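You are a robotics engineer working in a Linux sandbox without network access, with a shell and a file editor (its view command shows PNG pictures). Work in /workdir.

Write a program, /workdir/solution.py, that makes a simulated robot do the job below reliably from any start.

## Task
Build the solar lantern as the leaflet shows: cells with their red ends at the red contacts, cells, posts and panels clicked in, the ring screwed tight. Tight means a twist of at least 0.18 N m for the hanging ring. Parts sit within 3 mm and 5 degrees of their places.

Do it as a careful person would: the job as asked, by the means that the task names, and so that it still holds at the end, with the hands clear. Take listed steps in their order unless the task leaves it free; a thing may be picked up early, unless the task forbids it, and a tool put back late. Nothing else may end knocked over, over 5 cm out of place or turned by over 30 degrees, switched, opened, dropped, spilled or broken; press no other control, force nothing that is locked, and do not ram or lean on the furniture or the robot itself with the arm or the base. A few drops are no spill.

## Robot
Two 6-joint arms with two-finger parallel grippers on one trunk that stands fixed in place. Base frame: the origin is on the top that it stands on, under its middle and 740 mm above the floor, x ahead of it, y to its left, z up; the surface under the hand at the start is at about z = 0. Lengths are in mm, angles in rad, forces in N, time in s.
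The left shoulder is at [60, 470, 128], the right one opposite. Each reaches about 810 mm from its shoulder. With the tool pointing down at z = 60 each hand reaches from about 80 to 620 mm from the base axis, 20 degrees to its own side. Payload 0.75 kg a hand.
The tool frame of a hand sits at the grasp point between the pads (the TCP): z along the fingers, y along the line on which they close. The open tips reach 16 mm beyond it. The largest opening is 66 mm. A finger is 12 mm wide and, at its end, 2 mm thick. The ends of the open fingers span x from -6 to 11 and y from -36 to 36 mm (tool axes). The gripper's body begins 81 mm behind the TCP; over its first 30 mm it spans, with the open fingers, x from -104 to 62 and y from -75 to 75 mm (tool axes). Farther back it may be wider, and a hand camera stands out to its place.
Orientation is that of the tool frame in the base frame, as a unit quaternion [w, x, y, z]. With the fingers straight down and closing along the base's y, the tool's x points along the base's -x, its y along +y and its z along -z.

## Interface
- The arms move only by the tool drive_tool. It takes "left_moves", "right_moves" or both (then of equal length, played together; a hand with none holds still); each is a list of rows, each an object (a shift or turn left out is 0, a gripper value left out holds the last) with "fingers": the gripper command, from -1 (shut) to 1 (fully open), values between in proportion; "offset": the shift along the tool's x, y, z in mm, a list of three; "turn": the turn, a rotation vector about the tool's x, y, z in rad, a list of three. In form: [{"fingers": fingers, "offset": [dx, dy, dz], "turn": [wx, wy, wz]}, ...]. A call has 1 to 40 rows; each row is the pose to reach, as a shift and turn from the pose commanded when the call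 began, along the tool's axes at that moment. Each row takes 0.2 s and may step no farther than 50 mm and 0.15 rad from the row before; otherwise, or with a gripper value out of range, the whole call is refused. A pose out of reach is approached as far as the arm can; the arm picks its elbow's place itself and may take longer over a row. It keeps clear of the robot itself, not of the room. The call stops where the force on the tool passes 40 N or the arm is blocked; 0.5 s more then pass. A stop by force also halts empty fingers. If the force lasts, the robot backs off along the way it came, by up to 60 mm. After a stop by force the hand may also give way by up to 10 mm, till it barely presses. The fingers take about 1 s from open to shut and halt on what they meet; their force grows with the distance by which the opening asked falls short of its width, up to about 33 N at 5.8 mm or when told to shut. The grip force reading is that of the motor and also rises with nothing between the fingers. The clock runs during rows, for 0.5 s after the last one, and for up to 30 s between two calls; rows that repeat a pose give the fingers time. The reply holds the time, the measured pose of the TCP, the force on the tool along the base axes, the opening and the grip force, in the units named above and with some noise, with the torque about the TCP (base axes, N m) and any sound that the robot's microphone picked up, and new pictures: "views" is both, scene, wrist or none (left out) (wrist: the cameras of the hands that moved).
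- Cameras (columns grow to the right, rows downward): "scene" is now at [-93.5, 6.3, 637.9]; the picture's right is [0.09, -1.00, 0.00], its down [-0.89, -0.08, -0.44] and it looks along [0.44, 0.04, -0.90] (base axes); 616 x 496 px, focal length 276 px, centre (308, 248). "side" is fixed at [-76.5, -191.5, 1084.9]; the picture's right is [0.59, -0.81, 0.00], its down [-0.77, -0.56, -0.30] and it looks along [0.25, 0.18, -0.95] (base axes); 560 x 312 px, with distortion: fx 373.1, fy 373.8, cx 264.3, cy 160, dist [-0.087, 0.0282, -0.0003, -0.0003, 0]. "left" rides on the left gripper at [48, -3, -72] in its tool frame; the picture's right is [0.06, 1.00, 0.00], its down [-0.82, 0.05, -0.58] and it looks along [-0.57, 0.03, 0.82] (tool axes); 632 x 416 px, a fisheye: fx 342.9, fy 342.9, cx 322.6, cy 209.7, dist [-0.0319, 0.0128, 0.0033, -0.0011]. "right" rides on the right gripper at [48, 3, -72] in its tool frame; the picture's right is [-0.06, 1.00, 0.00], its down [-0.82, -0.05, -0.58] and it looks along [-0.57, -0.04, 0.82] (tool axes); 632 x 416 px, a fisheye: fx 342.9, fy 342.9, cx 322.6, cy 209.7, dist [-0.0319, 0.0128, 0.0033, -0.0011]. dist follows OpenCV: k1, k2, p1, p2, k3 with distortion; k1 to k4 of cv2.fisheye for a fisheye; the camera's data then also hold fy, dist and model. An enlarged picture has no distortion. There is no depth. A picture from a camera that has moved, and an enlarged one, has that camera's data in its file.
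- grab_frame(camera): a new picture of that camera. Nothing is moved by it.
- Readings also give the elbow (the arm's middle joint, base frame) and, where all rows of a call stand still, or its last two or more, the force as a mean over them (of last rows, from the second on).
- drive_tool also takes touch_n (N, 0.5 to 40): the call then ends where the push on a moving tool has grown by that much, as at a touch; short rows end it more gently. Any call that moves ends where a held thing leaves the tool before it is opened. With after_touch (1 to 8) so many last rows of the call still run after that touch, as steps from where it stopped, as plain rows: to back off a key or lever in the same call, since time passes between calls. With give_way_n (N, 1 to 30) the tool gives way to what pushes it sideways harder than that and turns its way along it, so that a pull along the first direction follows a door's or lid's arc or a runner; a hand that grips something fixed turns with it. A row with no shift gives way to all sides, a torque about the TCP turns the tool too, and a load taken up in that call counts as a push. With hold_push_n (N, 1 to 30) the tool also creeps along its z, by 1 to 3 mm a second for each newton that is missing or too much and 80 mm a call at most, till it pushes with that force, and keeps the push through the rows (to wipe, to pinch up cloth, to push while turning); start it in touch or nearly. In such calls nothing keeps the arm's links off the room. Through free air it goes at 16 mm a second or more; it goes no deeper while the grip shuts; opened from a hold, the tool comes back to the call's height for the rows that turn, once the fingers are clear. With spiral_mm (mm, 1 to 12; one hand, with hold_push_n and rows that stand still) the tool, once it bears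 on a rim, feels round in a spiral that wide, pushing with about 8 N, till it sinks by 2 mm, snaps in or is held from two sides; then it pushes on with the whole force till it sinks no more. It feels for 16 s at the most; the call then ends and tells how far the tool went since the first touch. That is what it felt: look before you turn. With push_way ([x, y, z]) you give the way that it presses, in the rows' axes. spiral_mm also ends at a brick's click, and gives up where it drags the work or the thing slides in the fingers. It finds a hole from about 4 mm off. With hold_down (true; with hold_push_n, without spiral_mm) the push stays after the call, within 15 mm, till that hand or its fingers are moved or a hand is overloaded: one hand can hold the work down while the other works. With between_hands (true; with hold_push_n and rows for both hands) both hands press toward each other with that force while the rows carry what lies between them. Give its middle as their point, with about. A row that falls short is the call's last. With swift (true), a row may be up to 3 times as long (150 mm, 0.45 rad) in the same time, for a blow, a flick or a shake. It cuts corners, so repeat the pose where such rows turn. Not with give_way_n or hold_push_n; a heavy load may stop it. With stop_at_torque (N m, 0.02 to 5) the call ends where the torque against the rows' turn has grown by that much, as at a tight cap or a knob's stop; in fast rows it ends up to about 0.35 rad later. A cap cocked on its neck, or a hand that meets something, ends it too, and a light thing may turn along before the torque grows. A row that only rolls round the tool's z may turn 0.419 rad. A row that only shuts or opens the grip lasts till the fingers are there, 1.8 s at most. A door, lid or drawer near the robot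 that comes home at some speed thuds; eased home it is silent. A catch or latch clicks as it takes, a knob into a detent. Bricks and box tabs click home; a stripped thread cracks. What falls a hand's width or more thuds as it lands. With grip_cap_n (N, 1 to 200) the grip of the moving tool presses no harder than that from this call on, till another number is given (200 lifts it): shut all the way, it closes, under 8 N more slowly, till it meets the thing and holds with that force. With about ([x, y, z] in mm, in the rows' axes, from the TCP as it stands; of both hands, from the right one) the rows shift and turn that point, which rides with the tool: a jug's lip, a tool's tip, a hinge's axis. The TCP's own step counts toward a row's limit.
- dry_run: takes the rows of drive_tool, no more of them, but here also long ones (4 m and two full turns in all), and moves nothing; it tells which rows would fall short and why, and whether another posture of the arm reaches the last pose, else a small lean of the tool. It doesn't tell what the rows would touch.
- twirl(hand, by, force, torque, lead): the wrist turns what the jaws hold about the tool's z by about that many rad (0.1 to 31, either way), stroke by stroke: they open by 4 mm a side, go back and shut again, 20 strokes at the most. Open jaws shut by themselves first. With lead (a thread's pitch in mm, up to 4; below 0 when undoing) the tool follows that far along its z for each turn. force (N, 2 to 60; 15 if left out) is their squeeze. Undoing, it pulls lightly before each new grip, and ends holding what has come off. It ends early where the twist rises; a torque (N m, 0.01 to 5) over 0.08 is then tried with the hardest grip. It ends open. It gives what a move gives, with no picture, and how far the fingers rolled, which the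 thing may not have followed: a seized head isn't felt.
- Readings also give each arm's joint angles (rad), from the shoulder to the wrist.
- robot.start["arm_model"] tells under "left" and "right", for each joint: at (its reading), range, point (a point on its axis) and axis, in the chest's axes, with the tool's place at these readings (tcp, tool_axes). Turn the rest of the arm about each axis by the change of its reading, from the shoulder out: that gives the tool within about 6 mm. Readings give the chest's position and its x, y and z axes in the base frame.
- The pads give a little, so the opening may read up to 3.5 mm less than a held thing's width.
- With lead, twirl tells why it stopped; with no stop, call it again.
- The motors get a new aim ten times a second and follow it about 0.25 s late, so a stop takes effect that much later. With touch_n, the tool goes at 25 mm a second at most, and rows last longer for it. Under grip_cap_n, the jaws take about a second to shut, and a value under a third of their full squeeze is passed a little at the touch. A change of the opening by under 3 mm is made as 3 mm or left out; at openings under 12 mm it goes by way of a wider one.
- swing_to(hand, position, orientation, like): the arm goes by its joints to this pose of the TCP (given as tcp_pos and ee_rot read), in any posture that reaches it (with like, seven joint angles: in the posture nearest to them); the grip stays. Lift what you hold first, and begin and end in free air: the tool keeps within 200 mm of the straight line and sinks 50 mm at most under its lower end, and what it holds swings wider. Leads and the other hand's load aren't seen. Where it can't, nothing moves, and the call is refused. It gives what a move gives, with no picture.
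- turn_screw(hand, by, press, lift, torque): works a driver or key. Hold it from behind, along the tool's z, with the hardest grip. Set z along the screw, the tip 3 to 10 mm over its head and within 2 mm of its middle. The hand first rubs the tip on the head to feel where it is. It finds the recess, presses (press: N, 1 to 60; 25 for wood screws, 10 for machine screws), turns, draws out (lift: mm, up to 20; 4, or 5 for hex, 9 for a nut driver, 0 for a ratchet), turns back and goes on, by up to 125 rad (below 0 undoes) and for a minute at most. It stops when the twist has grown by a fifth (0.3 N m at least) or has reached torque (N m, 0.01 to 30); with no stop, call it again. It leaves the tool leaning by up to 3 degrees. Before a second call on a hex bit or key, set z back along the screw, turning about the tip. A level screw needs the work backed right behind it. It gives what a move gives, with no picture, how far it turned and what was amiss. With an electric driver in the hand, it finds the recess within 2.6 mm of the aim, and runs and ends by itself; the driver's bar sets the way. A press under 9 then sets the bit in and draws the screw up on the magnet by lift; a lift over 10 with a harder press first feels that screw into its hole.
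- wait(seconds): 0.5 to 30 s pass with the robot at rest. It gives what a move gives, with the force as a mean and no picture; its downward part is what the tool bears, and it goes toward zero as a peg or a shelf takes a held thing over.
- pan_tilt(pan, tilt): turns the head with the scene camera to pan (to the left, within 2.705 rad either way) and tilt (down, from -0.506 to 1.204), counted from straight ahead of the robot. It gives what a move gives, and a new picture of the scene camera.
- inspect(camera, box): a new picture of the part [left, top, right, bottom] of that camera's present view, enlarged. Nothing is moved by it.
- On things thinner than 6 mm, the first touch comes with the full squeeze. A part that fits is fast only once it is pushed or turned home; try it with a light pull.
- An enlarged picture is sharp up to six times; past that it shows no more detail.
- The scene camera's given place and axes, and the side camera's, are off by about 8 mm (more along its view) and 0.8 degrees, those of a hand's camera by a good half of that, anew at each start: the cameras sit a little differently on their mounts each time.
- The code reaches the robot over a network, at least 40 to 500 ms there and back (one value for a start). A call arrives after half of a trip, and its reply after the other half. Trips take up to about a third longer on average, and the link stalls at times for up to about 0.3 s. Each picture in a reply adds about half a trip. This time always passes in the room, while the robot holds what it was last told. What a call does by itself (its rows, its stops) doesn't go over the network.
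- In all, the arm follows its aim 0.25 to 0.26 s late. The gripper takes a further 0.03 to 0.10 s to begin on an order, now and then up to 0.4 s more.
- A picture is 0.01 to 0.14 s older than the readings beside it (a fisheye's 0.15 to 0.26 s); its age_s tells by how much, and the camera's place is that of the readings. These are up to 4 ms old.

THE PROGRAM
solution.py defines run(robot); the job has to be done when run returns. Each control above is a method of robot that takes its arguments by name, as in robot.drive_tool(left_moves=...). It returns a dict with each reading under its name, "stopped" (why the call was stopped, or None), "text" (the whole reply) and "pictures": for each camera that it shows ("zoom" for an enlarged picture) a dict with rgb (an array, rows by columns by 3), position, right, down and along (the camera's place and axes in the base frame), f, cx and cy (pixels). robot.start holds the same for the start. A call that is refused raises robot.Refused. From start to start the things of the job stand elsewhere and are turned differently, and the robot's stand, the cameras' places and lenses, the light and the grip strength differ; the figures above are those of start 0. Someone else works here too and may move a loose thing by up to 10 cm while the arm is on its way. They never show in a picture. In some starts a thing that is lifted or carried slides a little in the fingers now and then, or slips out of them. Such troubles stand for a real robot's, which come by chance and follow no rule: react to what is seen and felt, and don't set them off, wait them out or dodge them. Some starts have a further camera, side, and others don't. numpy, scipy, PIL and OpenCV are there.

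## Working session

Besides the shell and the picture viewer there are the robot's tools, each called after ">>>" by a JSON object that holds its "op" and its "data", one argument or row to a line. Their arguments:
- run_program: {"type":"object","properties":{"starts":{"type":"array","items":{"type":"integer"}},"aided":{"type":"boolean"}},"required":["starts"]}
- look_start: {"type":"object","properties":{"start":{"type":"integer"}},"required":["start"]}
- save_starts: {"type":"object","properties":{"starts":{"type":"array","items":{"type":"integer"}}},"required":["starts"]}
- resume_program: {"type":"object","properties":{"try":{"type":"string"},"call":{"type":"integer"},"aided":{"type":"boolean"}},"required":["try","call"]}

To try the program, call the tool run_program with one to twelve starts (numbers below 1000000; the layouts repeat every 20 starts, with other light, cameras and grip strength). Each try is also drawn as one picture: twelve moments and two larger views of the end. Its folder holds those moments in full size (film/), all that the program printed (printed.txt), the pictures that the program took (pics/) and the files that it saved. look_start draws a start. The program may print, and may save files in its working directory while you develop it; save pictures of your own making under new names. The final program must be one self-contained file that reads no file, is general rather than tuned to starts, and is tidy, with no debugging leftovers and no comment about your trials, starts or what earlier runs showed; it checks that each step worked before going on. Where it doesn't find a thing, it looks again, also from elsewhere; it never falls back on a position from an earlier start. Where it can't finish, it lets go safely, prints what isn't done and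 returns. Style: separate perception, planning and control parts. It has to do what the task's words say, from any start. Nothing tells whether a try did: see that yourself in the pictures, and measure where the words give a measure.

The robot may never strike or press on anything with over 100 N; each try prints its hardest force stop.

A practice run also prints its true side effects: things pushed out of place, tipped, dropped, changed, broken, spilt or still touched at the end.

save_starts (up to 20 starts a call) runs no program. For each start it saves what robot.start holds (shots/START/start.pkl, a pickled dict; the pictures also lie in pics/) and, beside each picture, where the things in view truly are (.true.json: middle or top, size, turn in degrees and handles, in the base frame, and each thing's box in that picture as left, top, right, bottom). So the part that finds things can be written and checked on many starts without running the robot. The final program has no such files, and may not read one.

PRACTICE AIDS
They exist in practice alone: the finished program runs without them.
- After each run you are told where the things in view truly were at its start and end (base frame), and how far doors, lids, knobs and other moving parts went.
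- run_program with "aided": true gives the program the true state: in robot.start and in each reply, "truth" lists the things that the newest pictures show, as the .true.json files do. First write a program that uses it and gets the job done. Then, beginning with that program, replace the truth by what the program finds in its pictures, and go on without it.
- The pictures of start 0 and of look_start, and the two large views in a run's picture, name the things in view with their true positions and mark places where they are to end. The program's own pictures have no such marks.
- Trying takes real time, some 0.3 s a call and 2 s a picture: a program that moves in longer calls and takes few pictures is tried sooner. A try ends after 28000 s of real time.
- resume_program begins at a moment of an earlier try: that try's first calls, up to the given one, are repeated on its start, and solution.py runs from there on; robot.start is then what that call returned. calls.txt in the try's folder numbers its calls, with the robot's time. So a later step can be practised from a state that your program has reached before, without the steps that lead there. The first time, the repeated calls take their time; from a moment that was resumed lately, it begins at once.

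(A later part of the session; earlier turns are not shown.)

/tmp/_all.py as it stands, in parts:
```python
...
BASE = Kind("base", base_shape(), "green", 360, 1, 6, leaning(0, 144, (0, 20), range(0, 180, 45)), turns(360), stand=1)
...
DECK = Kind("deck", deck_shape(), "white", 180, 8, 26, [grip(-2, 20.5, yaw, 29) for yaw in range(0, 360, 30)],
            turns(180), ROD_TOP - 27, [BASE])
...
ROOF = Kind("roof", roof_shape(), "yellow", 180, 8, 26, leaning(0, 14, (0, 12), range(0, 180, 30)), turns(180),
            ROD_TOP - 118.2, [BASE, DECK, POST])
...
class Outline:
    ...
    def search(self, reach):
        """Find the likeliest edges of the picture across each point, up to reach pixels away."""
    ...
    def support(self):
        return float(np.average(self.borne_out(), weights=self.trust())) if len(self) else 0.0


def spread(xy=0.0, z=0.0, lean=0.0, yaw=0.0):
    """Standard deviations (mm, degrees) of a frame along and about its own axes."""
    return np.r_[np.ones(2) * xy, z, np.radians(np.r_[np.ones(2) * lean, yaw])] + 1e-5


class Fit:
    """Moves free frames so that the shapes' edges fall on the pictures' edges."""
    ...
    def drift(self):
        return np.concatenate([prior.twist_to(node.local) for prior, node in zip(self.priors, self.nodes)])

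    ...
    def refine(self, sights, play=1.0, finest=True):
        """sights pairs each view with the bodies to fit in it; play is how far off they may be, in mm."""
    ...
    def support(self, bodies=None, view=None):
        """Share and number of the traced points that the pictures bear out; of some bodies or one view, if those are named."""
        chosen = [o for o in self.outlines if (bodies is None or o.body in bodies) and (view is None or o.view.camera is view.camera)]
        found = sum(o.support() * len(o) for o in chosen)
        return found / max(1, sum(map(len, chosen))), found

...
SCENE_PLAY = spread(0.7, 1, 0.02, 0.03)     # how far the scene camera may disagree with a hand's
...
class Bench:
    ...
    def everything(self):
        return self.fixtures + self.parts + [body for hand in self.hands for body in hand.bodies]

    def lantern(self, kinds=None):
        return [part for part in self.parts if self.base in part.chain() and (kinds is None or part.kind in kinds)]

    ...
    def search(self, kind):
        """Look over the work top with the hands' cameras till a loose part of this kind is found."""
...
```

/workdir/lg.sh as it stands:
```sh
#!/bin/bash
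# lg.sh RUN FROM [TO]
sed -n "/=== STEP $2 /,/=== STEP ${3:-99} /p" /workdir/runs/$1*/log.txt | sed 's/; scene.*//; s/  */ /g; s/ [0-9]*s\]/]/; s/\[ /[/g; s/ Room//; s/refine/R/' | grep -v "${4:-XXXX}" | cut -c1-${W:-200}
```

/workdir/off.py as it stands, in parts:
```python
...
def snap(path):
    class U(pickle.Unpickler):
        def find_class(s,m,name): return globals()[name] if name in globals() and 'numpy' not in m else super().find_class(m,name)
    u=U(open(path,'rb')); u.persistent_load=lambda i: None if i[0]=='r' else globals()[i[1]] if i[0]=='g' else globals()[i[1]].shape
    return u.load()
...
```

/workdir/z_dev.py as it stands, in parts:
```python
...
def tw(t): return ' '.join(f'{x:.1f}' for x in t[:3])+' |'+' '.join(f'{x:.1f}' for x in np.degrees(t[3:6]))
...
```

```bash
cd /workdir && cat off.py && ls runs/037_start27/k | tail -30 | tr '\n' ' ' && sed -n 120,175p z_dev.py && cat x_job.py
```

```text
"""offline: exec this, then job=state('019',15)"""
import sys,os,glob; sys.path.insert(0,'/workdir')
exec(open('/workdir/dev.py').read())
_keep=(Fit.refine,Fit.acquire,find_parts)
exec(open('/workdir/z_dev.py').read()); Fit.refine,Fit.acquire,find_parts=_keep
def state(run,n):
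    d=glob.glob(f'/workdir/runs/{run}*')[0]
    class U(pickle.Unpickler):
        def find_class(s,m,name): return globals()[name] if name in globals() and 'numpy' not in m else super().find_class(m,name)
    u=U(open(f'{d}/state{n}.pkl','rb')); u.persistent_load=lambda i: None if i[0]=='r' else globals()[i[1]] if i[0]=='g' else globals()[i[1]].shape
    return u.load()[0]
def snap(path):
    class U(pickle.Unpickler):
        def find_class(s,m,name): return globals()[name] if name in globals() and 'numpy' not in m else super().find_class(m,name)
    u=U(open(path,'rb')); u.persistent_load=lambda i: None if i[0]=='r' else globals()[i[1]] if i[0]=='g' else globals()[i[1]].shape
    return u.load()
Bench.track=_track; Fit.merit=_merit; Bench.fit_lantern=_fl
0907_sight.pkl 0919_track_seal.pkl 0922_sight.pkl 0932_track_deck.pkl 0936_track_seal.pkl 0939_sight.pkl 0951_track_seal.pkl 0954_sight.pkl 0966_track_seal.pkl 0969_sight.pkl 0992_track_deck.pkl 1000_track_seal.pkl 1008_track_seal.pkl 1012_track_seal.pkl 1015_sight.pkl 1036_track_ring.pkl 1044_track_ring.pkl 1057_track_ring.pkl 1065_track_ring.pkl 1070_track_ring.pkl 1073_sight.pkl 1223_track_panel.pkl 1232_track_panel.pkl 1236_track_panel.pkl 1239_sight.pkl 1272_track_deck.pkl 1322_track_panel.pkl 1331_track_panel.pkl 1336_track_panel.pkl 1339_sight.pkl def merit(s,view):
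    DEV.sups.append((s,s.support(view=view),s.drift()[:6])); return _merit(s,view)
DEV.sups=[]; Fit.merit=merit
def KEEP(name,bench,views,*a):
    os.makedirs('k',exist_ok=True)
    for v in views: v.keep=True
    SAVE(f'k/{DEV.calls:04d}_{name}.pkl',(bench,*a))
    for v in views: v.keep=False
def track(s,views,bodies,frame,*a,**k):
    KEEP('track_'+nm(bodies[0]).split()[-1],s,views,views,bodies,frame,*a)
    before=frame.local; DEV.sups=[]; DEV.quiet+=1
    try: r=_track(s,views,bodies,frame,*a,**k)
    finally: DEV.quiet-=1
    hs={}
    for f,c,d in DEV.sups: hs.setdefault(f,[]).append(f'{c[0]:.2f}/{c[1]:.0f}')
    LOG('track',nm(bodies[0]),[SNAP(v,bodies,s.everything(),'track') for v in views],' | '.join(' '.join(h) for h in hs.values()),'WIDE' if r!=DEV.sups[0][1][0] else '','=>',tw(before.twist_to(frame.local)))
    return r
Bench.track=track
_fl=Bench.fit_lantern
def fit_lantern(s,sights,play,free):
    if free: KEEP('sight',s,[v for v,_ in sights],sights,play,free)
    return _fl(s,sights,play,free)
Bench.fit_lantern=fit_lantern
def TT(*names):
    T=DEV.truth or []; T=T['things'] if isinstance(T,dict) else T; B=[x for x in T if 'base' in x['name']]
    if not B: return
    B=flat(*B[0]['centre'][:2],0,B[0]['yaw']); f=lambda x:B.inv()(x['centre'])[:2]
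    LOG('TRUE base',ps(B),'; '.join(f"{x['name']} {f(x).round(0)} z{x['foot_top_z'][0]} y{wrap(x['yaw']-B.yaw):.0f} t{x['tilt']}" for x in T if names[0] in x['name'] and np.abs(f(x)).max()<60))
STATE=None; STOP=18
class Stop(Exception): pass
_install,_recover,_prepare=Builder.install,Builder.recover,Bench.prepare
def install(job,kind,seat):
    if not job.setbacks: SAVE(f'state{job.done}.pkl',(job,DEV.calls))
    if job.done>=STOP: raise Stop
    LOG('=== STEP',job.done,'call',DEV.calls,'real',round(time.time()-DEV.t0),'setbacks',job.setbacks)
    _install(job,kind,seat); LOG('clicks',job.bench.link.clicks); TT(kind.name.split()[-1].lower())
def recover(job):
    SAVE(f'state{job.done}r{job.setbacks}.pkl',(job,DEV.calls)); LOG(f'=== STEP {job.done}r{job.setbacks} call',DEV.calls); _recover(job)
def prepare(b,n):
    try: _prepare(b,n)
    finally: LOG('cal',getattr(DEV,'cal',None))
    TRUTH(b.parts)
Builder.install,Builder.recover,Bench.prepare=install,recover,prepare
def run(robot):
    if STATE: job,DEV.calls=LOAD(zlib.decompress(base64.b85decode(STATE)),robot); DEV.bench=job.bench; DEV.link=job.bench.link
    else: DEV.bench=Bench(robot); job=Builder(DEV.bench)
    try:
        job.build(); job.finish(); job.bench.scene.view(corners_of(job.bench.lantern())); TT('')
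    except Stop: pass
    except Exception: LOG(traceback.format_exc()); print(traceback.format_exc()[-400:])
    print('done',job.done,'unheard',job.unheard); LOG('end call',DEV.calls,'real',round(time.time()-DEV.t0))
```

```bash
cd /workdir && cat src/c_track.py
```

```text
# ---------------------------------------------------------------- perception: fitting shapes to pictures

OPPONENT = np.array([[1 / 3, 1 / 3, 1 / 3], [1.3, -1.3, 0], [-0.65, -0.65, 1.3]]).T
SLIDE = 26


def tone(rgb):
    """Log brightness and two log colour ratios."""
    return np.log(np.maximum(rgb, 0) + 25.0) @ OPPONENT


class View:
    """A picture and the frame of the camera that took it."""

    def __init__(self, picture, camera):
        self.camera = camera
        self.rgb = np.asarray(picture["rgb"], np.float32)
        self.height, self.width = self.rgb.shape[:2]
        self.f = float(picture["f"])
        self.centre = np.array([picture["cx"], picture["cy"]]) - 0.5
        self.dist = np.array(picture["dist"]) if picture.get("model") == "fisheye" else None
        self.smooth = cv2.GaussianBlur(self.rgb, (0, 0), 0.7)
        self.halved, self.gradients = None, {}

    def coarser(self, level):
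        """The same view at 1 / 2 ** level of its size."""
        if level == 0:
            return self
        if self.halved is None:
            half = self.halved = copy.copy(self)
            half.smooth = cv2.pyrDown(self.smooth)
            half.height, half.width = half.smooth.shape[:2]
            half.f, half.centre, half.gradients = self.f / 2, self.centre / 2, {}
        return self.halved.coarser(level - 1)

    def slopes(self, scale):
        """The gradients of the three tones in the picture shrunk by scale, with a blank border."""
        if scale not in self.gradients:
            small = cv2.resize(self.smooth, None, fx=1 / scale, fy=1 / scale, interpolation=cv2.INTER_AREA)
            tones = cv2.GaussianBlur(tone(small).astype(np.float32), (0, 0), 0.8)
            slopes = np.dstack([cv2.Sobel(tones, cv2.CV_32F, *order) / 3 for order in ((1, 0), (0, 1))])
            self.gradients[scale] = np.pad(slopes, ((SLIDE, SLIDE + 2), (SLIDE, SLIDE + 2), (0, 0)))
        return self.gradients[scale]

    def project(self, points):
        return self.project_local(self.camera.pose.inv()(np.atleast_2d(points)))

    def project_local(self, points):
        if self.dist is None:
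            return points[:, :2] / np.maximum(points[:, 2:], 1.0) * self.f + self.centre
        off_axis = np.hypot(points[:, 0], points[:, 1]) + 1e-9
        angle = np.arctan2(off_axis, points[:, 2])
        bent = angle * np.polyval(np.r_[self.dist[::-1], 1], np.minimum(angle, 1.4) ** 2)
        return points[:, :2] * (bent / off_axis * self.f)[:, None] + self.centre

    def rays(self, pixels):
        xy = (np.atleast_2d(pixels) - self.centre) / self.f
        if self.dist is None:
            return unit(np.c_[xy, np.ones(len(xy))]) @ self.camera.pose.R.T
        bent = np.hypot(xy[:, 0], xy[:, 1]) + 1e-9
        angle = bent
        for _ in range(6):
            angle = bent / np.polyval(np.r_[self.dist[::-1], 1], angle ** 2)
        return np.c_[xy * (np.sin(angle) / bent)[:, None], np.cos(angle)] @ self.camera.pose.R.T

    def on_level(self, pixels, z):
        """Where the rays through these pixels meet the level z."""
        rays, eye = self.rays(pixels), self.camera.pose.p
        return eye + rays * ((z - eye[2]) / rays[:, 2:])

    def scale(self, body):
        """Pixels to the millimetre, at a body."""
        return self.f / np.linalg.norm(body.centre - self.camera.pose.p)

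    def inside(self, pixels, margin=0):
        return ((pixels >= margin) & (pixels < [self.width - 1 - margin, self.height - 1 - margin])).all(-1)

    def colours(self, pixels):
        grid = np.asarray(pixels, np.float32).reshape(len(pixels), -1, 2)
        return cv2.remap(self.smooth, grid, None, cv2.INTER_LINEAR, borderMode=cv2.BORDER_REPLICATE)


def cast(bodies, eye, rays):
    """What each ray meets first: its distance, expected tone, the tone's spread and the body."""
    on_table = -rays[:, 2:] * (600 + eye[2]) > eye[2]
    paint = np.where(on_table, PAINTS["table"], PAINTS["room"]).astype(float)
    depth, upward, met = np.full(len(rays), np.inf), np.ones(len(rays)), np.full(len(rays), -1)
    for index, body in enumerate(bodies):
        pose = body.pose
        reach, normal, solid = body.shape.cast(pose.inv()(eye), rays @ pose.R)
        first = reach < depth
        if first.any():
            depth[first], met[first] = reach[first], index
            upward[first] = normal[first] @ pose.R[2]
            paint[first] = np.array([PAINTS[s.paint] for s in body.shape.solids])[solid[first]]
    shade = 0.66 + 0.34 * np.maximum(upward, -0.3)
    return depth, tone(paint[:, :3] * shade[:, None]), paint[:, 3], met


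class Outline:
    """Points on the edges of one body that a view should show, with the contrast expected there."""

    def __init__(self, view, body, others, spacing=5.0):
        self.view, self.body = view, body
        shape, pose, eye = body.shape, body.pose, view.camera.pose.p
        facing = shape.normals @ pose.inv()(eye) > shape.offsets
        one, two = facing[shape.edges[:, 2]], facing[shape.edges[:, 3]]
        edges = shape.edges[np.where(shape.edges[:, 4], one != two, one | two)]
        corners = view.project(pose(shape.vertices))
        lengths = np.minimum(np.linalg.norm(corners[edges[:, 0]] - corners[edges[:, 1]], axis=1), 900)
        ends = np.cumsum(np.r_[0, lengths])
        marks = np.arange(spacing / 2, ends[-1], spacing)
        index = np.searchsorted(ends, marks, side="right") - 1
        self.ends, self.share = edges[index, :2], ((marks - ends[index]) / lengths[index])[:, None]
        start, finish = shape.vertices[self.ends[:, 0]], shape.vertices[self.ends[:, 1]]
        self.points = start + (finish - start) * self.share
        self.pixels = view.project(pose(self.points))
        along = unit(view.project(pose(self.points + 0.1 * unit(finish - start))) - self.pixels)
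        self.normals = along[:, ::-1] * [1, -1]
        world = pose(self.points)
        self.keep(view.inside(self.pixels, 4) & (view.camera.pose.inv()(world)[:, 2] > 10) & (world[:, 2] > shape.rack))

        bodies = [body] + [b for b in others if b is not body]
        sight = pose(self.points) - eye
        self.depth = np.linalg.norm(sight, axis=1)
        self.keep(cast(bodies, eye, unit(sight))[0] > self.depth - 0.7)
        sides = [cast(bodies, eye, view.rays(self.pixels + self.normals * step)) for step in (-1.2, 1.2)]
        self.tones = np.stack([side[1] for side in sides], 1)
        self.spread = np.stack([side[2] for side in sides], 1)
        self.contrast = self.tones[:, 1] - self.tones[:, 0]
        clear = np.linalg.norm(self.contrast, axis=1) > 0.09
        clear |= (self.spread.max(1) > 1.5) & (sides[0][3] != sides[1][3])
        for depth, _, _, met in sides:
            clear &= (met == 0) | (depth > self.depth - 4)
        self.keep(clear)

    def __len__(self):
        return len(self.points)

    def keep(self, mask):
        for name, value in list(vars(self).items()):
            if isinstance(value, np.ndarray):
                setattr(self, name, value[mask])

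    def search(self, reach):
        """Find the likeliest edges of the picture across each point, up to reach pixels away."""
        steps = np.arange(-reach - 3, reach + 4)
        line = self.pixels[:, None] + self.normals[:, None] * steps[:, None]
        along = (self.normals[:, ::-1] * [1, -1])[:, None]
        profile = sum(self.view.colours(line + along * shift) for shift in (-1.5, 0, 1.5)) / 3
        steep = np.linalg.norm((profile[:, 2:] - profile[:, :-2]) @ OPPONENT, axis=2)
        left, middle, right = steep[:, 1:-3], steep[:, 2:-2], steep[:, 3:-1]
        offsets = steps[3:-3] + 0.5 * (right - left) / np.maximum(2 * middle - left - right, 1e-3)
        tones = tone(profile)
        before, after = tones[:, 1:-5], tones[:, 5:-1]
        change = after - before
        size = np.linalg.norm(change, axis=2)
        wanted = np.linalg.norm(self.contrast, axis=1)[:, None]
        agree = (change * unit(self.contrast)[:, None]).sum(2) / (size + 1e-9)
        unsure = (self.spread.max(1) > 1.5)[:, None] & (wanted < 0.45)
        agree = np.where(unsure, np.maximum(np.abs(agree), 0.7), agree)
        worth = np.clip((agree - 0.3) / 0.55, 0, 1) * np.clip(size / (0.05 + 0.25 * wanted), 0, 1) ** 2
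        for side, seen in enumerate((before, after)):
            miss = (seen - self.tones[:, side, None]) / (self.spread[:, side, None, None] * [0.55, 0.65, 0.6])
            worth = worth / (1 + (miss ** 2).sum(2) ** 2 / 4)
        worth *= (middle > left) & (middle >= right) & (middle > 2.5) & self.view.inside(line[:, 3:-3], 2)
        best = np.argsort(-worth, axis=1)[:, :4]
        self.worth = np.take_along_axis(worth, best, 1)
        self.offsets = np.take_along_axis(offsets, best, 1)

    def match(self, sigma):
        """How far each point lies from its edge, and how much that counts."""
        moved = ((self.view.project(self.body.pose(self.points)) - self.pixels) * self.normals).sum(1)
        miss = self.offsets - moved[:, None]
        weight = self.worth * np.exp(-0.5 * (miss / sigma) ** 2)
        total = weight.sum(1)
        return (weight * miss).sum(1) / (total + 1e-12), total / (total + 0.15)

    def jacobian(self, nodes, normals=None):
        """Pixels across the edge for each twist of each free frame."""
        normals = self.normals if normals is None else normals
        world = self.body.pose(self.points)
        here = self.view.project(world)
        slope = np.stack([((self.view.project(world + 0.05 * axis) - here) * normals).sum(1) / 0.05
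                          for axis in np.eye(3)], 1)
        carriers, holders = self.body.chain(), self.view.camera.chain()
        J = np.zeros((len(world), 6 * len(nodes)))
        for i, node in enumerate(nodes):
            sign = (node in carriers) - (node in holders)
            if sign:
                pose = node.pose
                J[:, 6 * i:6 * i + 6] = sign * np.c_[slope @ pose.R, np.cross(world - pose.p, slope) @ pose.R]
        return J

    def noise(self):
        """Pixel error of one point, widened since neighbours err together."""
        return 2.5 * np.hypot(0.4, 0.1 * self.view.f / self.depth)

    def trust(self):
        """Bold edges count more than faint creases."""
        return np.clip(np.linalg.norm(self.contrast, axis=1) / 0.5, 0.3, 1.3)

    def borne_out(self):
        """Which of the points lie on a fitting edge."""
        return self.match(np.hypot(1.0, 0.3 * self.view.f / self.depth)[:, None])[1] > 0.5

    def support(self):
        return float(np.average(self.borne_out(), weights=self.trust())) if len(self) else 0.0


def spread(xy=0.0, z=0.0, lean=0.0, yaw=0.0):
    """Standard deviations (mm, degrees) of a frame along and about its own axes."""
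    return np.r_[np.ones(2) * xy, z, np.radians(np.r_[np.ones(2) * lean, yaw])] + 1e-5


class Fit:
    """Moves free frames so that the shapes' edges fall on the pictures' edges."""

    def __init__(self, free, others):
        self.nodes = list(free)
        self.others = others
        self.priors = [node.local for node in self.nodes]
        self.stiffness = 1 / np.concatenate([free[node] for node in self.nodes]) ** 2
        self.outlines = []
        self.covariance = np.diag(1 / self.stiffness)

    def state(self):
        return [node.local for node in self.nodes]

    def restore(self, state):
        for node, local in zip(self.nodes, state):
            node.local = local

    def drift(self):
        return np.concatenate([prior.twist_to(node.local) for prior, node in zip(self.priors, self.nodes)])

    def step(self, rows):
        H, g = np.diag(self.stiffness), -self.stiffness * self.drift()
        for J, miss, weight in rows:
            H += J.T @ (J * weight[:, None])
            g += J.T @ (miss * weight)
        self.covariance = np.linalg.inv(H)
        for node, twist in zip(self.nodes, (self.covariance @ g).reshape(-1, 6)):
            node.local = node.local.nudged(twist)

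    def trace(self, sights, spacing):
        outlines = [Outline(view, body, self.others, spacing) for view, bodies in sights for body in bodies]
        return [outline for outline in outlines if len(outline)]

    def refine(self, sights, play=1.0, finest=True):
        """sights pairs each view with the bodies to fit in it; play is how far off they may be, in mm."""
        passes = [play / 2 ** i for i in range(8) if i == 0 or play / 2 ** i > 0.45]
        for error in passes[:None if finest else 3]:
            self.outlines, reaches = [], []
            for view, bodies in sights:
                for body in bodies:
                    pixels = error * view.scale(body)
                    level = int(np.clip(np.ceil(np.log2(pixels / 6)), 0, 3))
                    for outline in self.trace([(view.coarser(level), [body])], 3.0 if level else 4.5):
                        reaches.append(int(np.clip(1.5 * pixels / 2 ** level + 1, 3, 14)))
                        outline.search(reaches[-1])
                        self.outlines.append(outline)
            jacobians = [outline.jacobian(self.nodes) for outline in self.outlines]
            for share in np.linspace(1, 0, 7):
                rows = []
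                for outline, J, reach in zip(self.outlines, jacobians, reaches):
                    sigma = 0.9 * (reach / 1.8) ** share
                    miss, weight = outline.match(sigma)
                    rows.append((J, miss, weight * outline.trust() / (outline.noise() ** 2 + sigma ** 2)))
                self.step(rows)
        return self

    def support(self, bodies=None, view=None):
        """Share and number of the traced points that the pictures bear out; of some bodies or one view, if those are named."""
        chosen = [o for o in self.outlines if (bodies is None or o.body in bodies) and (view is None or o.view.camera is view.camera)]
        found = sum(o.support() * len(o) for o in chosen)
        return found / max(1, sum(map(len, chosen))), found

    def merit(self, view):
        """A view's support, marked down if it rests on few points. Edges count alike, whichever way they run."""
        outlines = [o for o in self.outlines if o.view.camera is view.camera]
        traced = sum((o.normals.T * o.trust()) @ o.normals for o in outlines) + 2 * np.eye(2)
        found = sum((o.normals.T * o.trust() * o.borne_out()) @ o.normals for o in outlines) + np.zeros((2, 2))
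        count = self.support(view=view)[1]
        return np.trace(np.linalg.solve(traced, found)) / 2 * count / (count + 40)

    def strain(self):
        """The farthest drift of a free frame, in standard deviations."""
        return np.abs(self.drift() * np.sqrt(self.stiffness)).max()

    def shifts(self, view, bodies, reach, count):
        """Slide the bodies' outline over the picture: its best shifts and their scores."""
        scale = max(1.0, reach / SLIDE)
        outlines = self.trace([(view, bodies)], 2.5 * scale + 2)
        if sum(map(len, outlines)) < 8:
            return outlines, []
        r = int(reach / scale + 1e-6)
        slopes = view.slopes(scale)[SLIDE - r:, SLIDE - r:]
        score = np.zeros((2 * r + 1, 2 * r + 1), np.float32)
        for o in outlines:
            wanted = np.linalg.norm(o.contrast, axis=1)
            filters = (o.normals[:, :, None] * unit(o.contrast)[:, None]).reshape(-1, 6).astype(np.float32)
            for (u, v), mix, size in zip(np.round((o.pixels + 0.5) / scale - 0.5).astype(int), filters, wanted):
                window = slopes[v:v + 2 * r + 1, u:u + 2 * r + 1]
                score += np.clip(window @ mix / (0.04 + 0.35 * size), -0.2, 1) * min(1.0, 0.3 + size)
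        score /= sum(map(len, outlines)) + 10
        rows, columns = np.nonzero(score == cv2.dilate(score, np.ones((5, 5), np.uint8)))
        best = np.argsort(-score[rows, columns])[:count]
        return outlines, [(score[rows[i], columns[i]], (np.array([columns[i], rows[i]]) - r) * scale) for i in best]

    def follow(self, outlines, shift):
        """Move the free frames so that the outlines shift by so many pixels."""
        count = sum(map(len, outlines))
        for _ in range(3):
            rows = []
            for o in outlines:
                miss = o.pixels + shift - o.view.project(o.body.pose(o.points))
                for axis in range(2):
                    J = o.jacobian(self.nodes, np.tile(np.eye(2)[axis], (len(o), 1)))
                    rows.append((J, miss[:, axis], np.full(len(o), 1.0 / count)))
            self.step(rows)

    def acquire(self, view, bodies, reach, variants=(), tries=3, play=5.0):
        """Search widely. Each variant is a frame and a twist to try on it first."""
        start, found = self.state(), []
        for node, twist in [(self.nodes[0], np.zeros(6))] + list(variants):
            self.restore(start)
            node.local = node.local.nudged(twist)
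            outlines, peaks = self.shifts(view, bodies, reach, 2)
            found += [(score, shift, outlines, self.state()) for score, shift in peaks]
        best, priors = (-1, start), self.priors
        for _, shift, outlines, state in sorted(found, key=lambda entry: -entry[0])[:tries]:
            self.restore(state)
            self.priors = state
            self.follow(outlines, shift)
            self.priors = priors
            self.refine([(view, bodies)], play, finest=False)
            share, count = self.support()
            merit = share * np.sqrt(count) * np.exp(-0.01 * (self.stiffness * self.drift() ** 2).sum())
            if merit > best[0]:
                best = merit, self.state()
        self.restore(best[1])
        return self.refine([(view, bodies)])


def edge_evidence(view, points, sign):
    """For each point of a line that leads out of a thing, how likely it lies on an edge that no bolder edge comes before.

    With a sign, only edges count at which the picture gets brighter (1) or darker (-1)."""
    pixels = view.project(points)
    along = unit(np.gradient(pixels, axis=0))
    aside = along[:, None, ::-1] * [1, -1] * np.array([-1.0, 0, 1])[:, None]
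    before, after = (tone(view.colours((pixels + along * step)[:, None] + aside).mean(1)) for step in (-1.5, 1.5))
    boldness = np.linalg.norm(after - before, axis=1) * view.inside(pixels, 3)
    size = sign * (after - before)[:, 0] * view.inside(pixels, 3) if sign else boldness
    peaks = np.flatnonzero((size == maximum_filter1d(size, 13)) & (size > 0.012))
    passed = np.maximum.accumulate(boldness)[np.maximum(peaks - 15, 0)]
    worth = 5 * size[peaks] / (size[peaks] + 0.03) / (1 + (passed / 0.2) ** 4)
    return (worth - 0.5 * ((np.arange(len(size))[:, None] - peaks) / 4) ** 2).max(1, initial=0)


def match_ends(view, pane, frame):
    """Seen edge-on, a pane shows little but its ends and a bright bevel.

    Shifts and swings the frame that carries it, within the pane's plane, till these lie on edges of the picture."""
    half, blunt = np.sign(pane.pose.inv()(view.camera.pose.p)[0]) * (pane.shape.vertices[:, 0].max() - np.array([0, 0.75]))
    marks = frame.pose.inv()(pane.pose([[half, 0, 3], [half, 0, 80], [blunt, 0, 83], [-blunt, 0, 83]]))
    # Places in the plane are complex numbers: the frame's z, and its x.
    places, eye = marks @ [1j, 0, 1], frame.pose.inv()(view.camera.pose.p) @ [1j, 0, 1]
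    onward = np.sign(np.angle((places[3] - eye) / (places[1] - eye)))
    grid = np.arange(-12, 12, 0.25), np.arange(-10, 10, 0.5), np.arange(-0.3, 0.3, 0.004)
    x, z, swing = np.meshgrid(*grid, indexing="ij", sparse=True)
    score = -1.2 * sum(np.log1p(value ** 2 / 2) for value in (x / 3, z / 1, swing / 0.012))
    for mark, place, sign, outward in zip(marks, places, (0, -1, 1, 0), onward * np.array([-1, -1, -1, 1])):
        angles = np.arange(-0.25, 0.25, 0.0007)
        line = eye + (place - eye) * np.exp(1j * outward * angles)
        evidence = edge_evidence(view, frame.pose(np.c_[line.imag, np.full(len(line), mark[1]), line.real]), sign)
        moved = place * np.exp(1j * swing) + z + 1j * x
        score = score + np.interp(outward * np.angle((moved - eye) / (place - eye)), angles, evidence, 0, 0)
    x, z, swing = (values[i] for values, i in zip(grid, np.unravel_index(score.argmax(), score.shape)))
    frame.local = frame.local.nudged([x, 0, z, 0, swing, 0])
```

```bash
cd /workdir && cat > t_tw.py <<'E'
exec(open('/workdir/off.py').read())
for run in ('037_start27','037_start38'):
  for f in sorted(glob.glob(f'runs/{run}/k/*_sight.pkl')+glob.glob(f'runs/{run}/k/*_track_deck.pkl')):
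    S=snap(f); b=S[0]
    if not b.lantern([ROOF]): continue
    if 'sight' in f: v=S[1][1][0]
    else: v=S[1][0]
    roof=b.lantern([ROOF])[0]
    low=b.lantern([BASE,DECK])
    Fit({b.base:spread(3,.5,.15,2),b.scene.body:SCENE_PLAY},b.everything()).refine([(v,low)],3)
    fit=Fit({roof:spread(2,1,1,3)},b.everything()).refine([(v,[roof])],3)
    print(f[5:],tw(fit.drift()),'%.2f'%fit.support()[0])
E
python3 t_tw.py
```

```text
037_start27/k/0842_sight.pkl 0.1 -0.7 0.3 |-0.2 -0.2 -0.5 0.88
037_start27/k/0858_sight.pkl -0.1 -0.6 0.2 |-0.2 -0.3 -0.4 0.89
037_start27/k/0873_sight.pkl -0.1 -0.6 -0.0 |-0.1 -0.3 -0.4 0.89
037_start27/k/0883_track_deck.pkl -0.1 -0.3 0.0 |0.0 -0.2 -0.5 0.77
037_start27/k/0890_sight.pkl -0.1 -0.5 0.1 |-0.1 -0.3 -0.4 0.89
037_start27/k/0907_sight.pkl -0.1 -0.6 0.1 |-0.1 -0.3 -0.4 0.88
037_start27/k/0922_sight.pkl -0.1 -0.6 0.1 |-0.2 -0.4 -0.4 0.87
037_start27/k/0932_track_deck.pkl -0.0 -0.4 0.0 |0.0 -0.1 -0.5 0.77
037_start27/k/0939_sight.pkl -0.2 -0.6 -0.1 |-0.1 -0.3 -0.4 0.89
037_start27/k/0954_sight.pkl -0.1 -0.6 -0.0 |-0.1 -0.4 -0.4 0.88
037_start27/k/0969_sight.pkl -0.1 -0.6 0.1 |-0.3 -0.4 -0.4 0.88
037_start27/k/0992_track_deck.pkl 0.3 -0.4 0.1 |-0.2 -0.2 -0.5 0.86
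037_start27/k/1015_sight.pkl -0.2 -0.6 -0.2 |-0.1 -0.4 -0.4 0.90
037_start27/k/1073_sight.pkl -0.1 -0.4 0.4 |-0.1 -0.4 -0.4 0.92
037_start27/k/1239_sight.pkl -0.9 -1.1 -0.6 |0.0 -0.1 -0.4 0.83
037_start27/k/1272_track_deck.pkl -0.6 -0.7 0.1 |-0.1 -0.1 -0.1 0.87
037_start27/k/1339_sight.pkl -0.8 -1.0 -0.4 |0.1 -0.1 -0.4 0.90
037_start38/k/0686_sight.pkl 0.7 0.4 0.5 |-0.3 0.1 0.2 0.91
037_start38/k/0747_sight.pkl -0.3 0.5 0.5 |-0.4 -0.5 0.4 0.94
037_start38/k/0763_sight.pkl -0.3 0.6 0.7 |-0.4 -0.5 0.4 0.93
037_start38/k/0778_sight.pkl -0.3 0.2 -0.1 |-0.2 -0.5 0.4 0.93
037_start38/k/0789_track_deck.pkl -0.2 -0.0 0.5 |0.0 -0.2 0.2 0.79
037_start38/k/0796_sight.pkl -0.2 0.5 0.4 |-0.3 -0.4 0.3 0.94
037_start38/k/0953_sight.pkl -0.8 -0.2 0.2 |-0.0 -0.3 -0.0 0.85
037_start38/k/0988_track_deck.pkl -0.8 -0.5 0.6 |-0.1 -0.2 -0.1 0.78
037_start38/k/1024_sight.pkl -0.5 -0.5 -0.2 |-0.1 -0.2 -0.1 0.92
```

```bash
cd /workdir && for d in runs/0[12][0-9]_start* runs/03[0-7]_start*; do [ -f $d/log.txt ] && python3 - $d <<'E'
import sys,re
d=sys.argv[1]; L=open(d+'/log.txt').read().split('\n'); out=[]; n=0
for i,l in enumerate(L):
    if 'left the tool' in l and 'CALL' in l: out.append('SLIP@'+l.split()[0][1:])
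    if ' track ' in l and 'check_grip' in L[i-1]:
        n+=1
        m=re.search(r'track (.*?) \[.*=> (\S+) (\S+) (\S+) \|(\S+) (\S+) (\S+)',l)
        if m:
            x,y,z,a,b,c=map(float,m.groups()[1:])
            if abs(z)>2.2 or abs(x)>3 or abs(b)>4: out.append(f'{m[1]}@{l.split()[0][1:]} x{x} z{z} p{b}')
if out: print(d[5:],n,'; '.join(out))
E
done
```

```text
024_start17 0 SLIP@769
026_start17 8 SLIP@239
031_start21 27 wide pane@719 x-2.0 z-3.6 p-1.8; narrow pane@826 x-0.1 z-3.0 p-0.5
031_start28 26 wide pane@587 x-1.9 z-3.7 p0.0; narrow pane@734 x-1.9 z-2.3 p-0.2
031_start29 34 narrow pane@779 x-0.9 z5.0 p-0.7; narrow pane@783 x1.1 z-4.3 p-0.8; narrow pane@861 x0.8 z14.8 p0.0; narrow pane@909 x-3.0 z1.2 p16.1; narrow pane@931 x5.7 z-0.0 p20.8; narrow pane@1053 x1.3 z-4.2 p1.7; narrow pane@1078 x-5.4 z0.3 p7.7
031_start34 30 LED column@285 x0.1 z5.4 p-0.4
037_start27 40 seal@834 x-0.4 z0.1 p-4.9; ring@1065 x-1.1 z-3.1 p-1.9
037_start35 19 SLIP@692; SLIP@712
037_start38 30 seal@679 x-0.9 z0.8 p-5.3
```

```bash
cd /workdir && W=170 ./lg.sh 037_start35 13 13r2 | grep -v "CALL drive_tool None \['stops" | head -64; sed -n 690,714p runs/037_start35/calls.txt | cut -c1-150
```

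```text
[681] === STEP 13 call 681 real 948 setbacks 0
[681] > install roof (0.0,0.0,118.2 y0.0 l0.0)
[681] > fetch roof (0.0,0.0,118.2 y0.0 l0.0)
[681] > take roof Grasp
[681] > grasp roof Grasp
[682] < travel (340.0,422.9,240.0 y170.5 l180.0) miss [-0.18 0.19 -1.8 ][0.13 0.47 -0.18] F[6.1 -2.5 3.9] w27.9
[683] < travel (231.0,-218.6,83.1 y-89.9 l168.0) miss [-0.26 0.69 0.1 ][-0.07 -0.12 0.14] F[1.9 -0.8 3.8] w66.0
[684] > locate right roof
[687] track roof [211, 212] 0.69/394 0.85/294 | 0.69/396 0.85/295 | 0.70/400 0.85/294 | 0.69/397 0.85/295 => -0.3 -0.1 0.9 |0.1 -0.3 -0.1
[687] < locate 0.98 
[689] < slide (230.9,-212.8,59.6 y-90.1 l168.3) miss [0.71 -0.52 0.17][0.3 0.02 -0.41] F[1.6 0.3 2.1] w38.1
[690] < slide (230.9,-208.7,40.0 y-90.1 l168.3) miss [0.05 -0.77 0.16][-0.19 -0.03 0.19] F[1.1 0.3 3.1] w38.1
[692] CALL drive_tool stopped in row 6 (right hand): the held thing left the tool; the commanded pose is now the measured one ['stopped in row 6 (right hand): the held th
[692] ! slide the roof slipped out of the fingers
[692] ! take the roof slipped out of the fingers
[692] ! fetch the roof slipped out of the fingers
[692] ! install the roof slipped out of the fingers
[692] === STEP 13r1 call 692
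[692] > recover
[692] > withdraw left
[692] > withdraw right
[694] < travel (340.0,-423.1,240.0 y-170.5 l180.0) miss [1.31 -0.59 0.12][0.08 -0.5 -0.23] F[2.1 0.9 -2.6] w0.0
[694] > find_lantern
[695] track deck [213] 0.77/735 | 0.77/736 | 0.77/732 => 0.6 -0.3 0.0 |0.4 -0.1 -0.1
[695] > survey
[698] confirm roof 0.64
[698] confirm solar panel 0.93
[698] confirm solar panel 0.90
[698] confirm seal 0.81
[698] confirm ring 0.77
[698] found 0 of 0 [214, 215, 216] 
[698] === STEP 13 call 698 real 969 setbacks 1
[698] > install roof (0.0,0.0,118.2 y0.0 l0.0)
[698] > fetch roof (0.0,0.0,118.2 y0.0 l0.0)
[698] > take roof Grasp
[698] > grasp roof Grasp
[699] < travel (230.4,-217.7,83.1 y-90.0 l168.0) miss [0.09 1.13 -0.54][0.17 0.06 0.24] F[0.9 0.2 2.4] w0.0
[700] > locate right roof
[703] track roof [217, 218] 0.72/408 0.83/290 | 0.72/407 0.84/291 | 0.69/394 0.84/291 | 0.72/407 0.84/291 => -0.2 -0.1 1.0 |0.1 -0.2 0.5
[703] < locate 1.06 
[705] < slide (230.2,-212.1,59.7 y-89.4 l168.2) miss [-0.14 -0.12 -0.07][0.1 -0.13 0.17] F[1.7 0.6 3.2] w38.1
[706] < slide (230.2,-208.0,40.2 y-89.4 l168.2) miss [0.01 -0.31 0.13][-0.04 -0.21 -0.08] F[0.9 0.7 3.4] w38.1
[708] < slide (229.6,-208.1,64.3 y-89.2 l168.3) miss [-1.17 0.12 -2.29][0.03 0.3 0.3 ] F[-0.7 0.3 -5.2] w24.3
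[708] > check_grip right
[711] track roof [219, 220] 0.69/124 0.82/249 | 0.68/132 0.56/162 | 0.69/124 0.81/249 | 0.66/120 0.82/248 => 1.6 -0.3 -1.5 |-0.2 -0.5 0.1
[711] < fetch right 
[711] > insert right (0.0,0.0,118.2 y0.0 l0.0)
[712] CALL drive_tool stopped in row 15 (right hand): the held thing left the tool; the commanded pose is now the measured one ['stopped in row 15 (right hand): the held 
[712] ! travel the roof slipped out of the fingers
[712] ! insert the roof slipped out of the fingers
[712] ! install the roof slipped out of the fingers
[712] === STEP 13r2 call 712
[718] === STEP 13 call 718 real 999 setbacks 2
[718] > install roof (0.0,0.0,118.2 y0.0 l0.0)
[718] > fetch roof (0.0,0.0,118.2 y0.0 l0.0)
[718] > search roof
[721] found 0 of 1 [225] 
[724] found 0 of 1 [226] 
[727] found 0 of 1 [227] 
[730] found 0 of 1 [228] 
[733] found 0 of 1 [229] 
[736] found 0 of 1 [230] 
[737] < travel (340.0,422.9,240.0 y170.5 l180.0) miss [0.02 -0.2 -0.63][0.17 0.13 -0.15] F[7.8 -3.2 3.9] w27.9
[740] found 0 of 1 [231] 
690 1081.5 s drive_tool
691 1082.6 s drive_tool
692 1085.0 s drive_tool
693 1085.9 s swing_to
694 1090.5 s drive_tool
695 1090.7 s inspect
696 1093.6 s inspect
697 1093.9 s inspect
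698 1094.2 s inspect
699 1099.5 s drive_tool
700 1101.2 s drive_tool
701 1102.4 s wait
702 1102.6 s inspect
703 1102.9 s inspect
704 1104.8 s drive_tool
705 1106.9 s drive_tool
706 1108.8 s drive_tool
707 1110.2 s drive_tool
708 1112.3 s drive_tool
709 1113.5 s wait
710 1113.8 s grab_frame
711 1114.1 s inspect
712 1119.5 s drive_tool
713 1120.4 s swing_to
714 1125.8 s drive_tool
```

```bash
cd /workdir && cat src/d_find.py && sed -n 1,59p src/e_kin.py | grep -v '^$' | head -30
```

```text
# ---------------------------------------------------------------- perception: cameras and their calibration

TABLE_GREY = np.array([135.0, 140.0, 142.0])


def camera_pose(picture):
    return Pose(picture["position"], from_axes(picture["right"], picture["down"], picture["along"]))


class Camera:
    """One of the robot's cameras, with its colours balanced on the bare table."""

    def __init__(self, link, name, body):
        self.link, self.name, self.body = link, name, body
        self.whole = View(link.robot.start["pictures"][name], body)
        self.gain = np.ones(3)

    def balance(self, around, others):
        view = self.view()
        points = np.array(around) * [1, 1, 0] + np.vstack([circle(r, 0) for r in (80, 95, 110)])
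        pixels = view.project(points)
        bare = view.inside(pixels, 3) & (cast(others, self.body.pose.p, view.rays(pixels))[3] < 0)
        if bare.sum() > 10:
            self.gain = self.gain * TABLE_GREY / np.median(view.colours(pixels[bare])[:, 0], axis=0)

    def view(self, points=None, margin=12):
        """A new picture, enlarged to the given points if that shows them better."""
        box = None
        if points is not None:
            size = np.array([self.whole.width, self.whole.height])
            pixels = np.clip(self.whole.project(points), 0, size)
            middle, half = (pixels.min(0) + pixels.max(0)) / 2, np.maximum(np.ptp(pixels, axis=0) / 2 + margin, 40)
            box = np.r_[np.maximum(middle - half, 0), np.minimum(middle + half, size)].astype(int)
        if box is None or max(box[2:] - box[:2]) > 440:
            picture = self.link.call("grab_frame", camera=self.name)["pictures"][self.name]
        else:
            picture = self.link.call("inspect", camera=self.name, box=box.tolist())["pictures"]["zoom"]
        return View(dict(picture, rgb=picture["rgb"] * self.gain), self.body)


def corners_of(bodies):
    return np.vstack([body.pose(body.shape.vertices) for body in bodies])


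@dataclass
class Sighting:
    """A landmark's pose in a camera's frame; hand is None for the scene camera."""
    hand: object
    q: np.ndarray
    landmark: Body
    seen: Pose
    whitening: np.ndarray


class Calibration:
    """Finds the joints' offsets and the cameras' mounts from sightings of things that lie flat."""

    def __init__(self, hands, scene):
        self.hands, self.scene = hands, scene
        self.given = [hand.mount for hand in hands] + [scene.local]
        self.values = np.zeros(30)
        self.apply(self.values)
        self.sightings, self.tips = [], []

    def add(self, hand, view, landmark, others):
        """Fit a landmark that is closely placed already, and keep what the view says of it."""
        fit = Fit({landmark: spread(30, 30, 4, 4)}, others)
        before = fit.state()
        fit.refine([(view, [landmark])], 0.8)
        covariance = fit.covariance + np.diag(spread(0.25, 0.35, 0.2, 0.08) ** 2)
        self.sightings.append(Sighting(hand, hand and hand.q, landmark, view.camera.pose.inv() @ landmark.pose,
                                       np.linalg.cholesky(np.linalg.inv(covariance)).T))
        fit.restore(before)

    def add_fingers(self, hand):
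        """Keep where the hand's camera, as it is mounted now, sees the fingertips."""
        tips = FINGERTIP + [[0, s * WIDEST / 2, 0] for s in SIDES]
        self.tips.append((hand, tips, hand.camera.local.inv()(tips)))

    def apply(self, values):
        for hand, given, own in zip(self.hands, self.given, values[:24].reshape(2, 12)):
            hand.offsets, hand.camera.local = own[:6], given.nudged(own[6:])
            hand.update(hand.q, hand.width)
        self.scene.local = self.given[2].nudged(values[24:30])

    def solve(self):
        """Returns each sighting's miss, in standard deviations."""
        landmarks = list({s.landmark: None for s in self.sightings})
        starts = [flat(*part.pose.p[:2], part.kind.rest, part.pose.yaw) for part in landmarks]
        arm = np.r_[np.full(6, 0.04), spread(4, 5, 0.5, 0.5)]
        scale = np.r_[arm, arm, spread(8, 14, 0.9, 0.9), np.tile([60, 60, 0.3], len(starts))]

        def misses(scaled):
            values = scaled * scale
            self.apply(values)
            for landmark, start, (x, y, yaw) in zip(landmarks, starts, values[30:].reshape(-1, 3)):
                landmark.place(start.nudged([x, y, 0, 0, 0, yaw]))
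            rows = []
            for s in self.sightings:
                eye = s.hand.pose_at(s.q) @ s.hand.camera.local if s.hand else self.scene.pose
                rows.append(s.whitening @ s.landmark.pose.twist_to(eye @ s.seen))
            rows += [(hand.camera.local(seen) - tips).ravel() / 0.3 for hand, tips, seen in self.tips]
            return np.concatenate(rows + [scaled])

        result = least_squares(misses, np.r_[self.values, np.zeros(3 * len(starts))] / scale,
                               loss="soft_l1", f_scale=2.0, max_nfev=20, ftol=1e-3)
        rest = misses(result.x)
        self.values = (result.x * scale)[:30]
        return np.linalg.norm(rest[:6 * len(self.sightings)].reshape(-1, 6), axis=1) / np.sqrt(6)


# ---------------------------------------------------------------- perception: finding things


class Part(Body):
    def __init__(self, kind, pose):
        super().__init__(kind.shape, pose)
        self.kind = kind


def likeness(tones, wanted):
    """From 0 to 1, how like the wanted tones these are."""
    chroma = 0.13 + 0.3 * np.linalg.norm(wanted[..., 1:], axis=-1)
    miss = tones - wanted
    brightness = np.where(miss[..., 0] < 0, 0.42, 0.3)     # shadows darken
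    return np.exp(-0.5 * ((miss[..., 0] / brightness) ** 2 + (miss[..., 1:] ** 2).sum(-1) / chroma ** 2))


def filling(view, body, others):
    """How well the colours inside a body's outline match its paints."""
    pixels = view.project(body.pose(body.shape.vertices))
    low, high = np.maximum(pixels.min(0), 0), np.minimum(pixels.max(0), [view.width - 1, view.height - 1])
    if (high - low).min() < 3:
        return 0.0
    grid = np.stack(np.meshgrid(*np.linspace(low, high, 36).T), -1).reshape(-1, 2)
    eye, rays = view.camera.pose.p, view.rays(grid)
    depth, wanted, spreads, met = cast([body] + [b for b in others if b is not body], eye, rays)
    shown = (met == 0) & (eye[2] + depth * rays[:, 2] > body.shape.rack)
    if shown.sum() < 10:
        return 0.0
    seen, wanted = tone(view.colours(grid[shown])[:, 0]), wanted[shown]
    even = np.abs(seen[:, 0] - wanted[:, 0] - np.median(seen[:, 0] - wanted[:, 0])) < 0.15 * spreads[shown]
    return float(likeness(seen, wanted).mean() * (0.4 + 0.6 * even.mean()))


def in_workspace(points):
    return (points[..., 0] > -60) & (points[..., 0] < 620) & (np.abs(points[..., 1]) < 480)


def yaw_variants(body, angles):
    """Twists that turn a body about the vertical."""
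    return [(body, np.r_[0, 0, 0, body.pose.R[2] * np.radians(a)]) for a in angles if a]


def redness(view, part, pose):
    """How red the picture is where the part's red pieces would be."""
    pieces = [solid.vertices.mean(0) for solid in part.shape.solids if solid.paint in ("red", "rust")]
    return tone(view.colours(view.project(pose(pieces)))[:, 0])[:, 1].mean()


def sweep(view, kind, rest, others):
    """Slide a kind's outline, turned every way, over each patch of a view that has its colour and no known body.

    Returns (score, pose) of the likeliest places."""
    middle = rest(kind.shape.centre * [1, 1, 0] + [0, 0, np.median(kind.shape.skin[:, 2])])
    grid = np.stack(np.meshgrid(np.arange(0, view.width, 4), np.arange(0, view.height, 4)), -1).reshape(-1, 2)
    colour = likeness(tone(view.colours(grid)[:, 0]), tone(0.85 * np.array(PAINTS[kind.key][:3])))
    grid = grid[(colour > 0.3) & in_workspace(view.on_level(grid, middle[2]))]
    grid = grid[cast(others, view.camera.pose.p, view.rays(grid))[3] < 0]
    patches, counts = np.unique(grid // (4 * SLIDE), axis=0, return_counts=True)
    period = np.clip(kind.period if rest.lean < 1 else 180, 1, 180)
    step = np.clip(900 / np.ptp(rest(kind.shape.vertices), axis=0)[:2].max(), 6, 23)
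    found = []
    for anchor in (patches[counts > 3] + 0.5) * 4 * SLIDE:
        for yaw in np.linspace(-period / 2, period / 2, int(period / step) + 1, endpoint=False):
            def lying_at(pixel):
                return Pose(view.on_level(pixel, middle[2])[0] - rot_z(yaw) @ middle, rot_z(yaw)) @ rest

            trial = Body(kind.shape, lying_at(anchor))
            for score, shift in Fit({trial: spread()}, []).shifts(view, [trial], 2 * SLIDE, 3)[1]:
                if np.abs(grid - (anchor + shift)).max(1).min() < 14:
                    found.append((score, lying_at(anchor + shift)))
    return found


def confirm(view, part, others, doubt=0.7):
    """Fit a part that lies within some millimetres of where it is placed; returns how well it matches."""
    def refined(play):
        return Fit({part: standing(part, 10, doubt, 15)}, others).refine([(view, [part])], play)

    refined(6.0)
    if part.kind.period > 180:
        part.local = max([part.local, part.local @ flat(0, 0, 0, 180)], key=lambda pose: redness(view, part, pose))
    return refined(2.0).support()[0] * np.sqrt(filling(view, part, others))


def standing(part, across, height, yaw):
    """How far a part that stands on something level may be from where it is believed to be."""
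    return spread(across, height, 0.3, yaw * (part.kind.period > 0)) + np.radians([0, 0, 0, part.kind.wobble, 0, 0])


def facing(views, body):
    """The view that shows a body nearest to its middle."""
    return min(views, key=lambda view: np.linalg.norm(view.project(body.centre) - [view.width / 2, view.height / 2]))


def overlap(a, b):
    return min(one.shape.clearance(one.pose.inv()(two.pose(two.shape.skin))).min() for one, two in ((a, b), (b, a))) < 2


def find_parts(views, kinds, others, doubt=0.7):
    """Look for one part for each entry of kinds; returns those that were found."""
    found, missing = [], list(kinds)
    for _ in range(2):
        candidates, known = [], others + found
        for kind in dict.fromkeys(missing):
            places = [(score, pose, view) for view in views for score, pose in sweep(view, kind, flat(0, 0, kind.rest), known)]
            tried = []
            for _, pose, view in sorted(places, key=lambda entry: -entry[0]):
                part = Part(kind, pose)
                if (len(tried) < 4 + 2 * missing.count(kind) and view.inside(view.project(corners_of([part]))).mean() > 0.7
                        and all(np.linalg.norm(part.centre - other.centre) > (20 if match > 0.55 else 4) for match, other in tried)):
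                    tried.append((confirm(view, part, known, doubt), part))
            candidates += tried
        for match, part in sorted(candidates, key=lambda entry: -entry[0]):
            if match > part.kind.match and part.kind in missing and not any(overlap(part, other) for other in found):
                missing.remove(part.kind)
                found.append(part)
    return found
# ---------------------------------------------------------------- planning: kinematics
JOINTS = [0, 1, 3, 4, 5, 6]
ELBOW_LIMIT = -548.0    # a wall stands to the right of the work top
class Chain:
    """An arm's six joints as its motors reckon them."""
    def __init__(self, model, chest):
        self.zero = np.array(model["at"])[JOINTS]
        self.limits = np.array(model["range"])[JOINTS]
        self.points = np.array(model["point"])[JOINTS] + chest
        self.axes = unit(np.array(model["axis"])[JOINTS])
        self.tip = Pose(np.add(model["tcp"], chest), from_axes(*model["tool_axes"]))
        self.handedness = np.sign(self.axes[5] @ self.tip.R[:, 2])     # of the last joint, about the tool's z
    def walk(self, q):
        """The joints' axes and points, and the tool's pose."""
        R, shift = np.eye(3), np.zeros(3)
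        axes, points = np.empty((6, 3)), np.empty((6, 3))
        for i, angle in enumerate(q - self.zero):
            axes[i], points[i] = R @ self.axes[i], R @ self.points[i] + shift
            R = R @ rot(self.axes[i] * angle)
            shift = points[i] - R @ self.points[i]
        return axes, points, Pose(shift, R) @ self.tip
    def pose(self, q):
        return self.walk(q)[2]
    def jacobian(self, q, point):
        """How a point that rides with the tool shifts and turns with each joint."""
        axes, points, _ = self.walk(q)
        return np.vstack([np.cross(axes, point - points).T, axes.T])
    def sharpened(self, q, tcp):
        """The joints' coarse readings, changed by as little as makes them agree with the tool's finer one."""
        return q + np.linalg.pinv(self.jacobian(q, np.array(tcp))[:3]) @ (tcp - self.pose(q).p)
```

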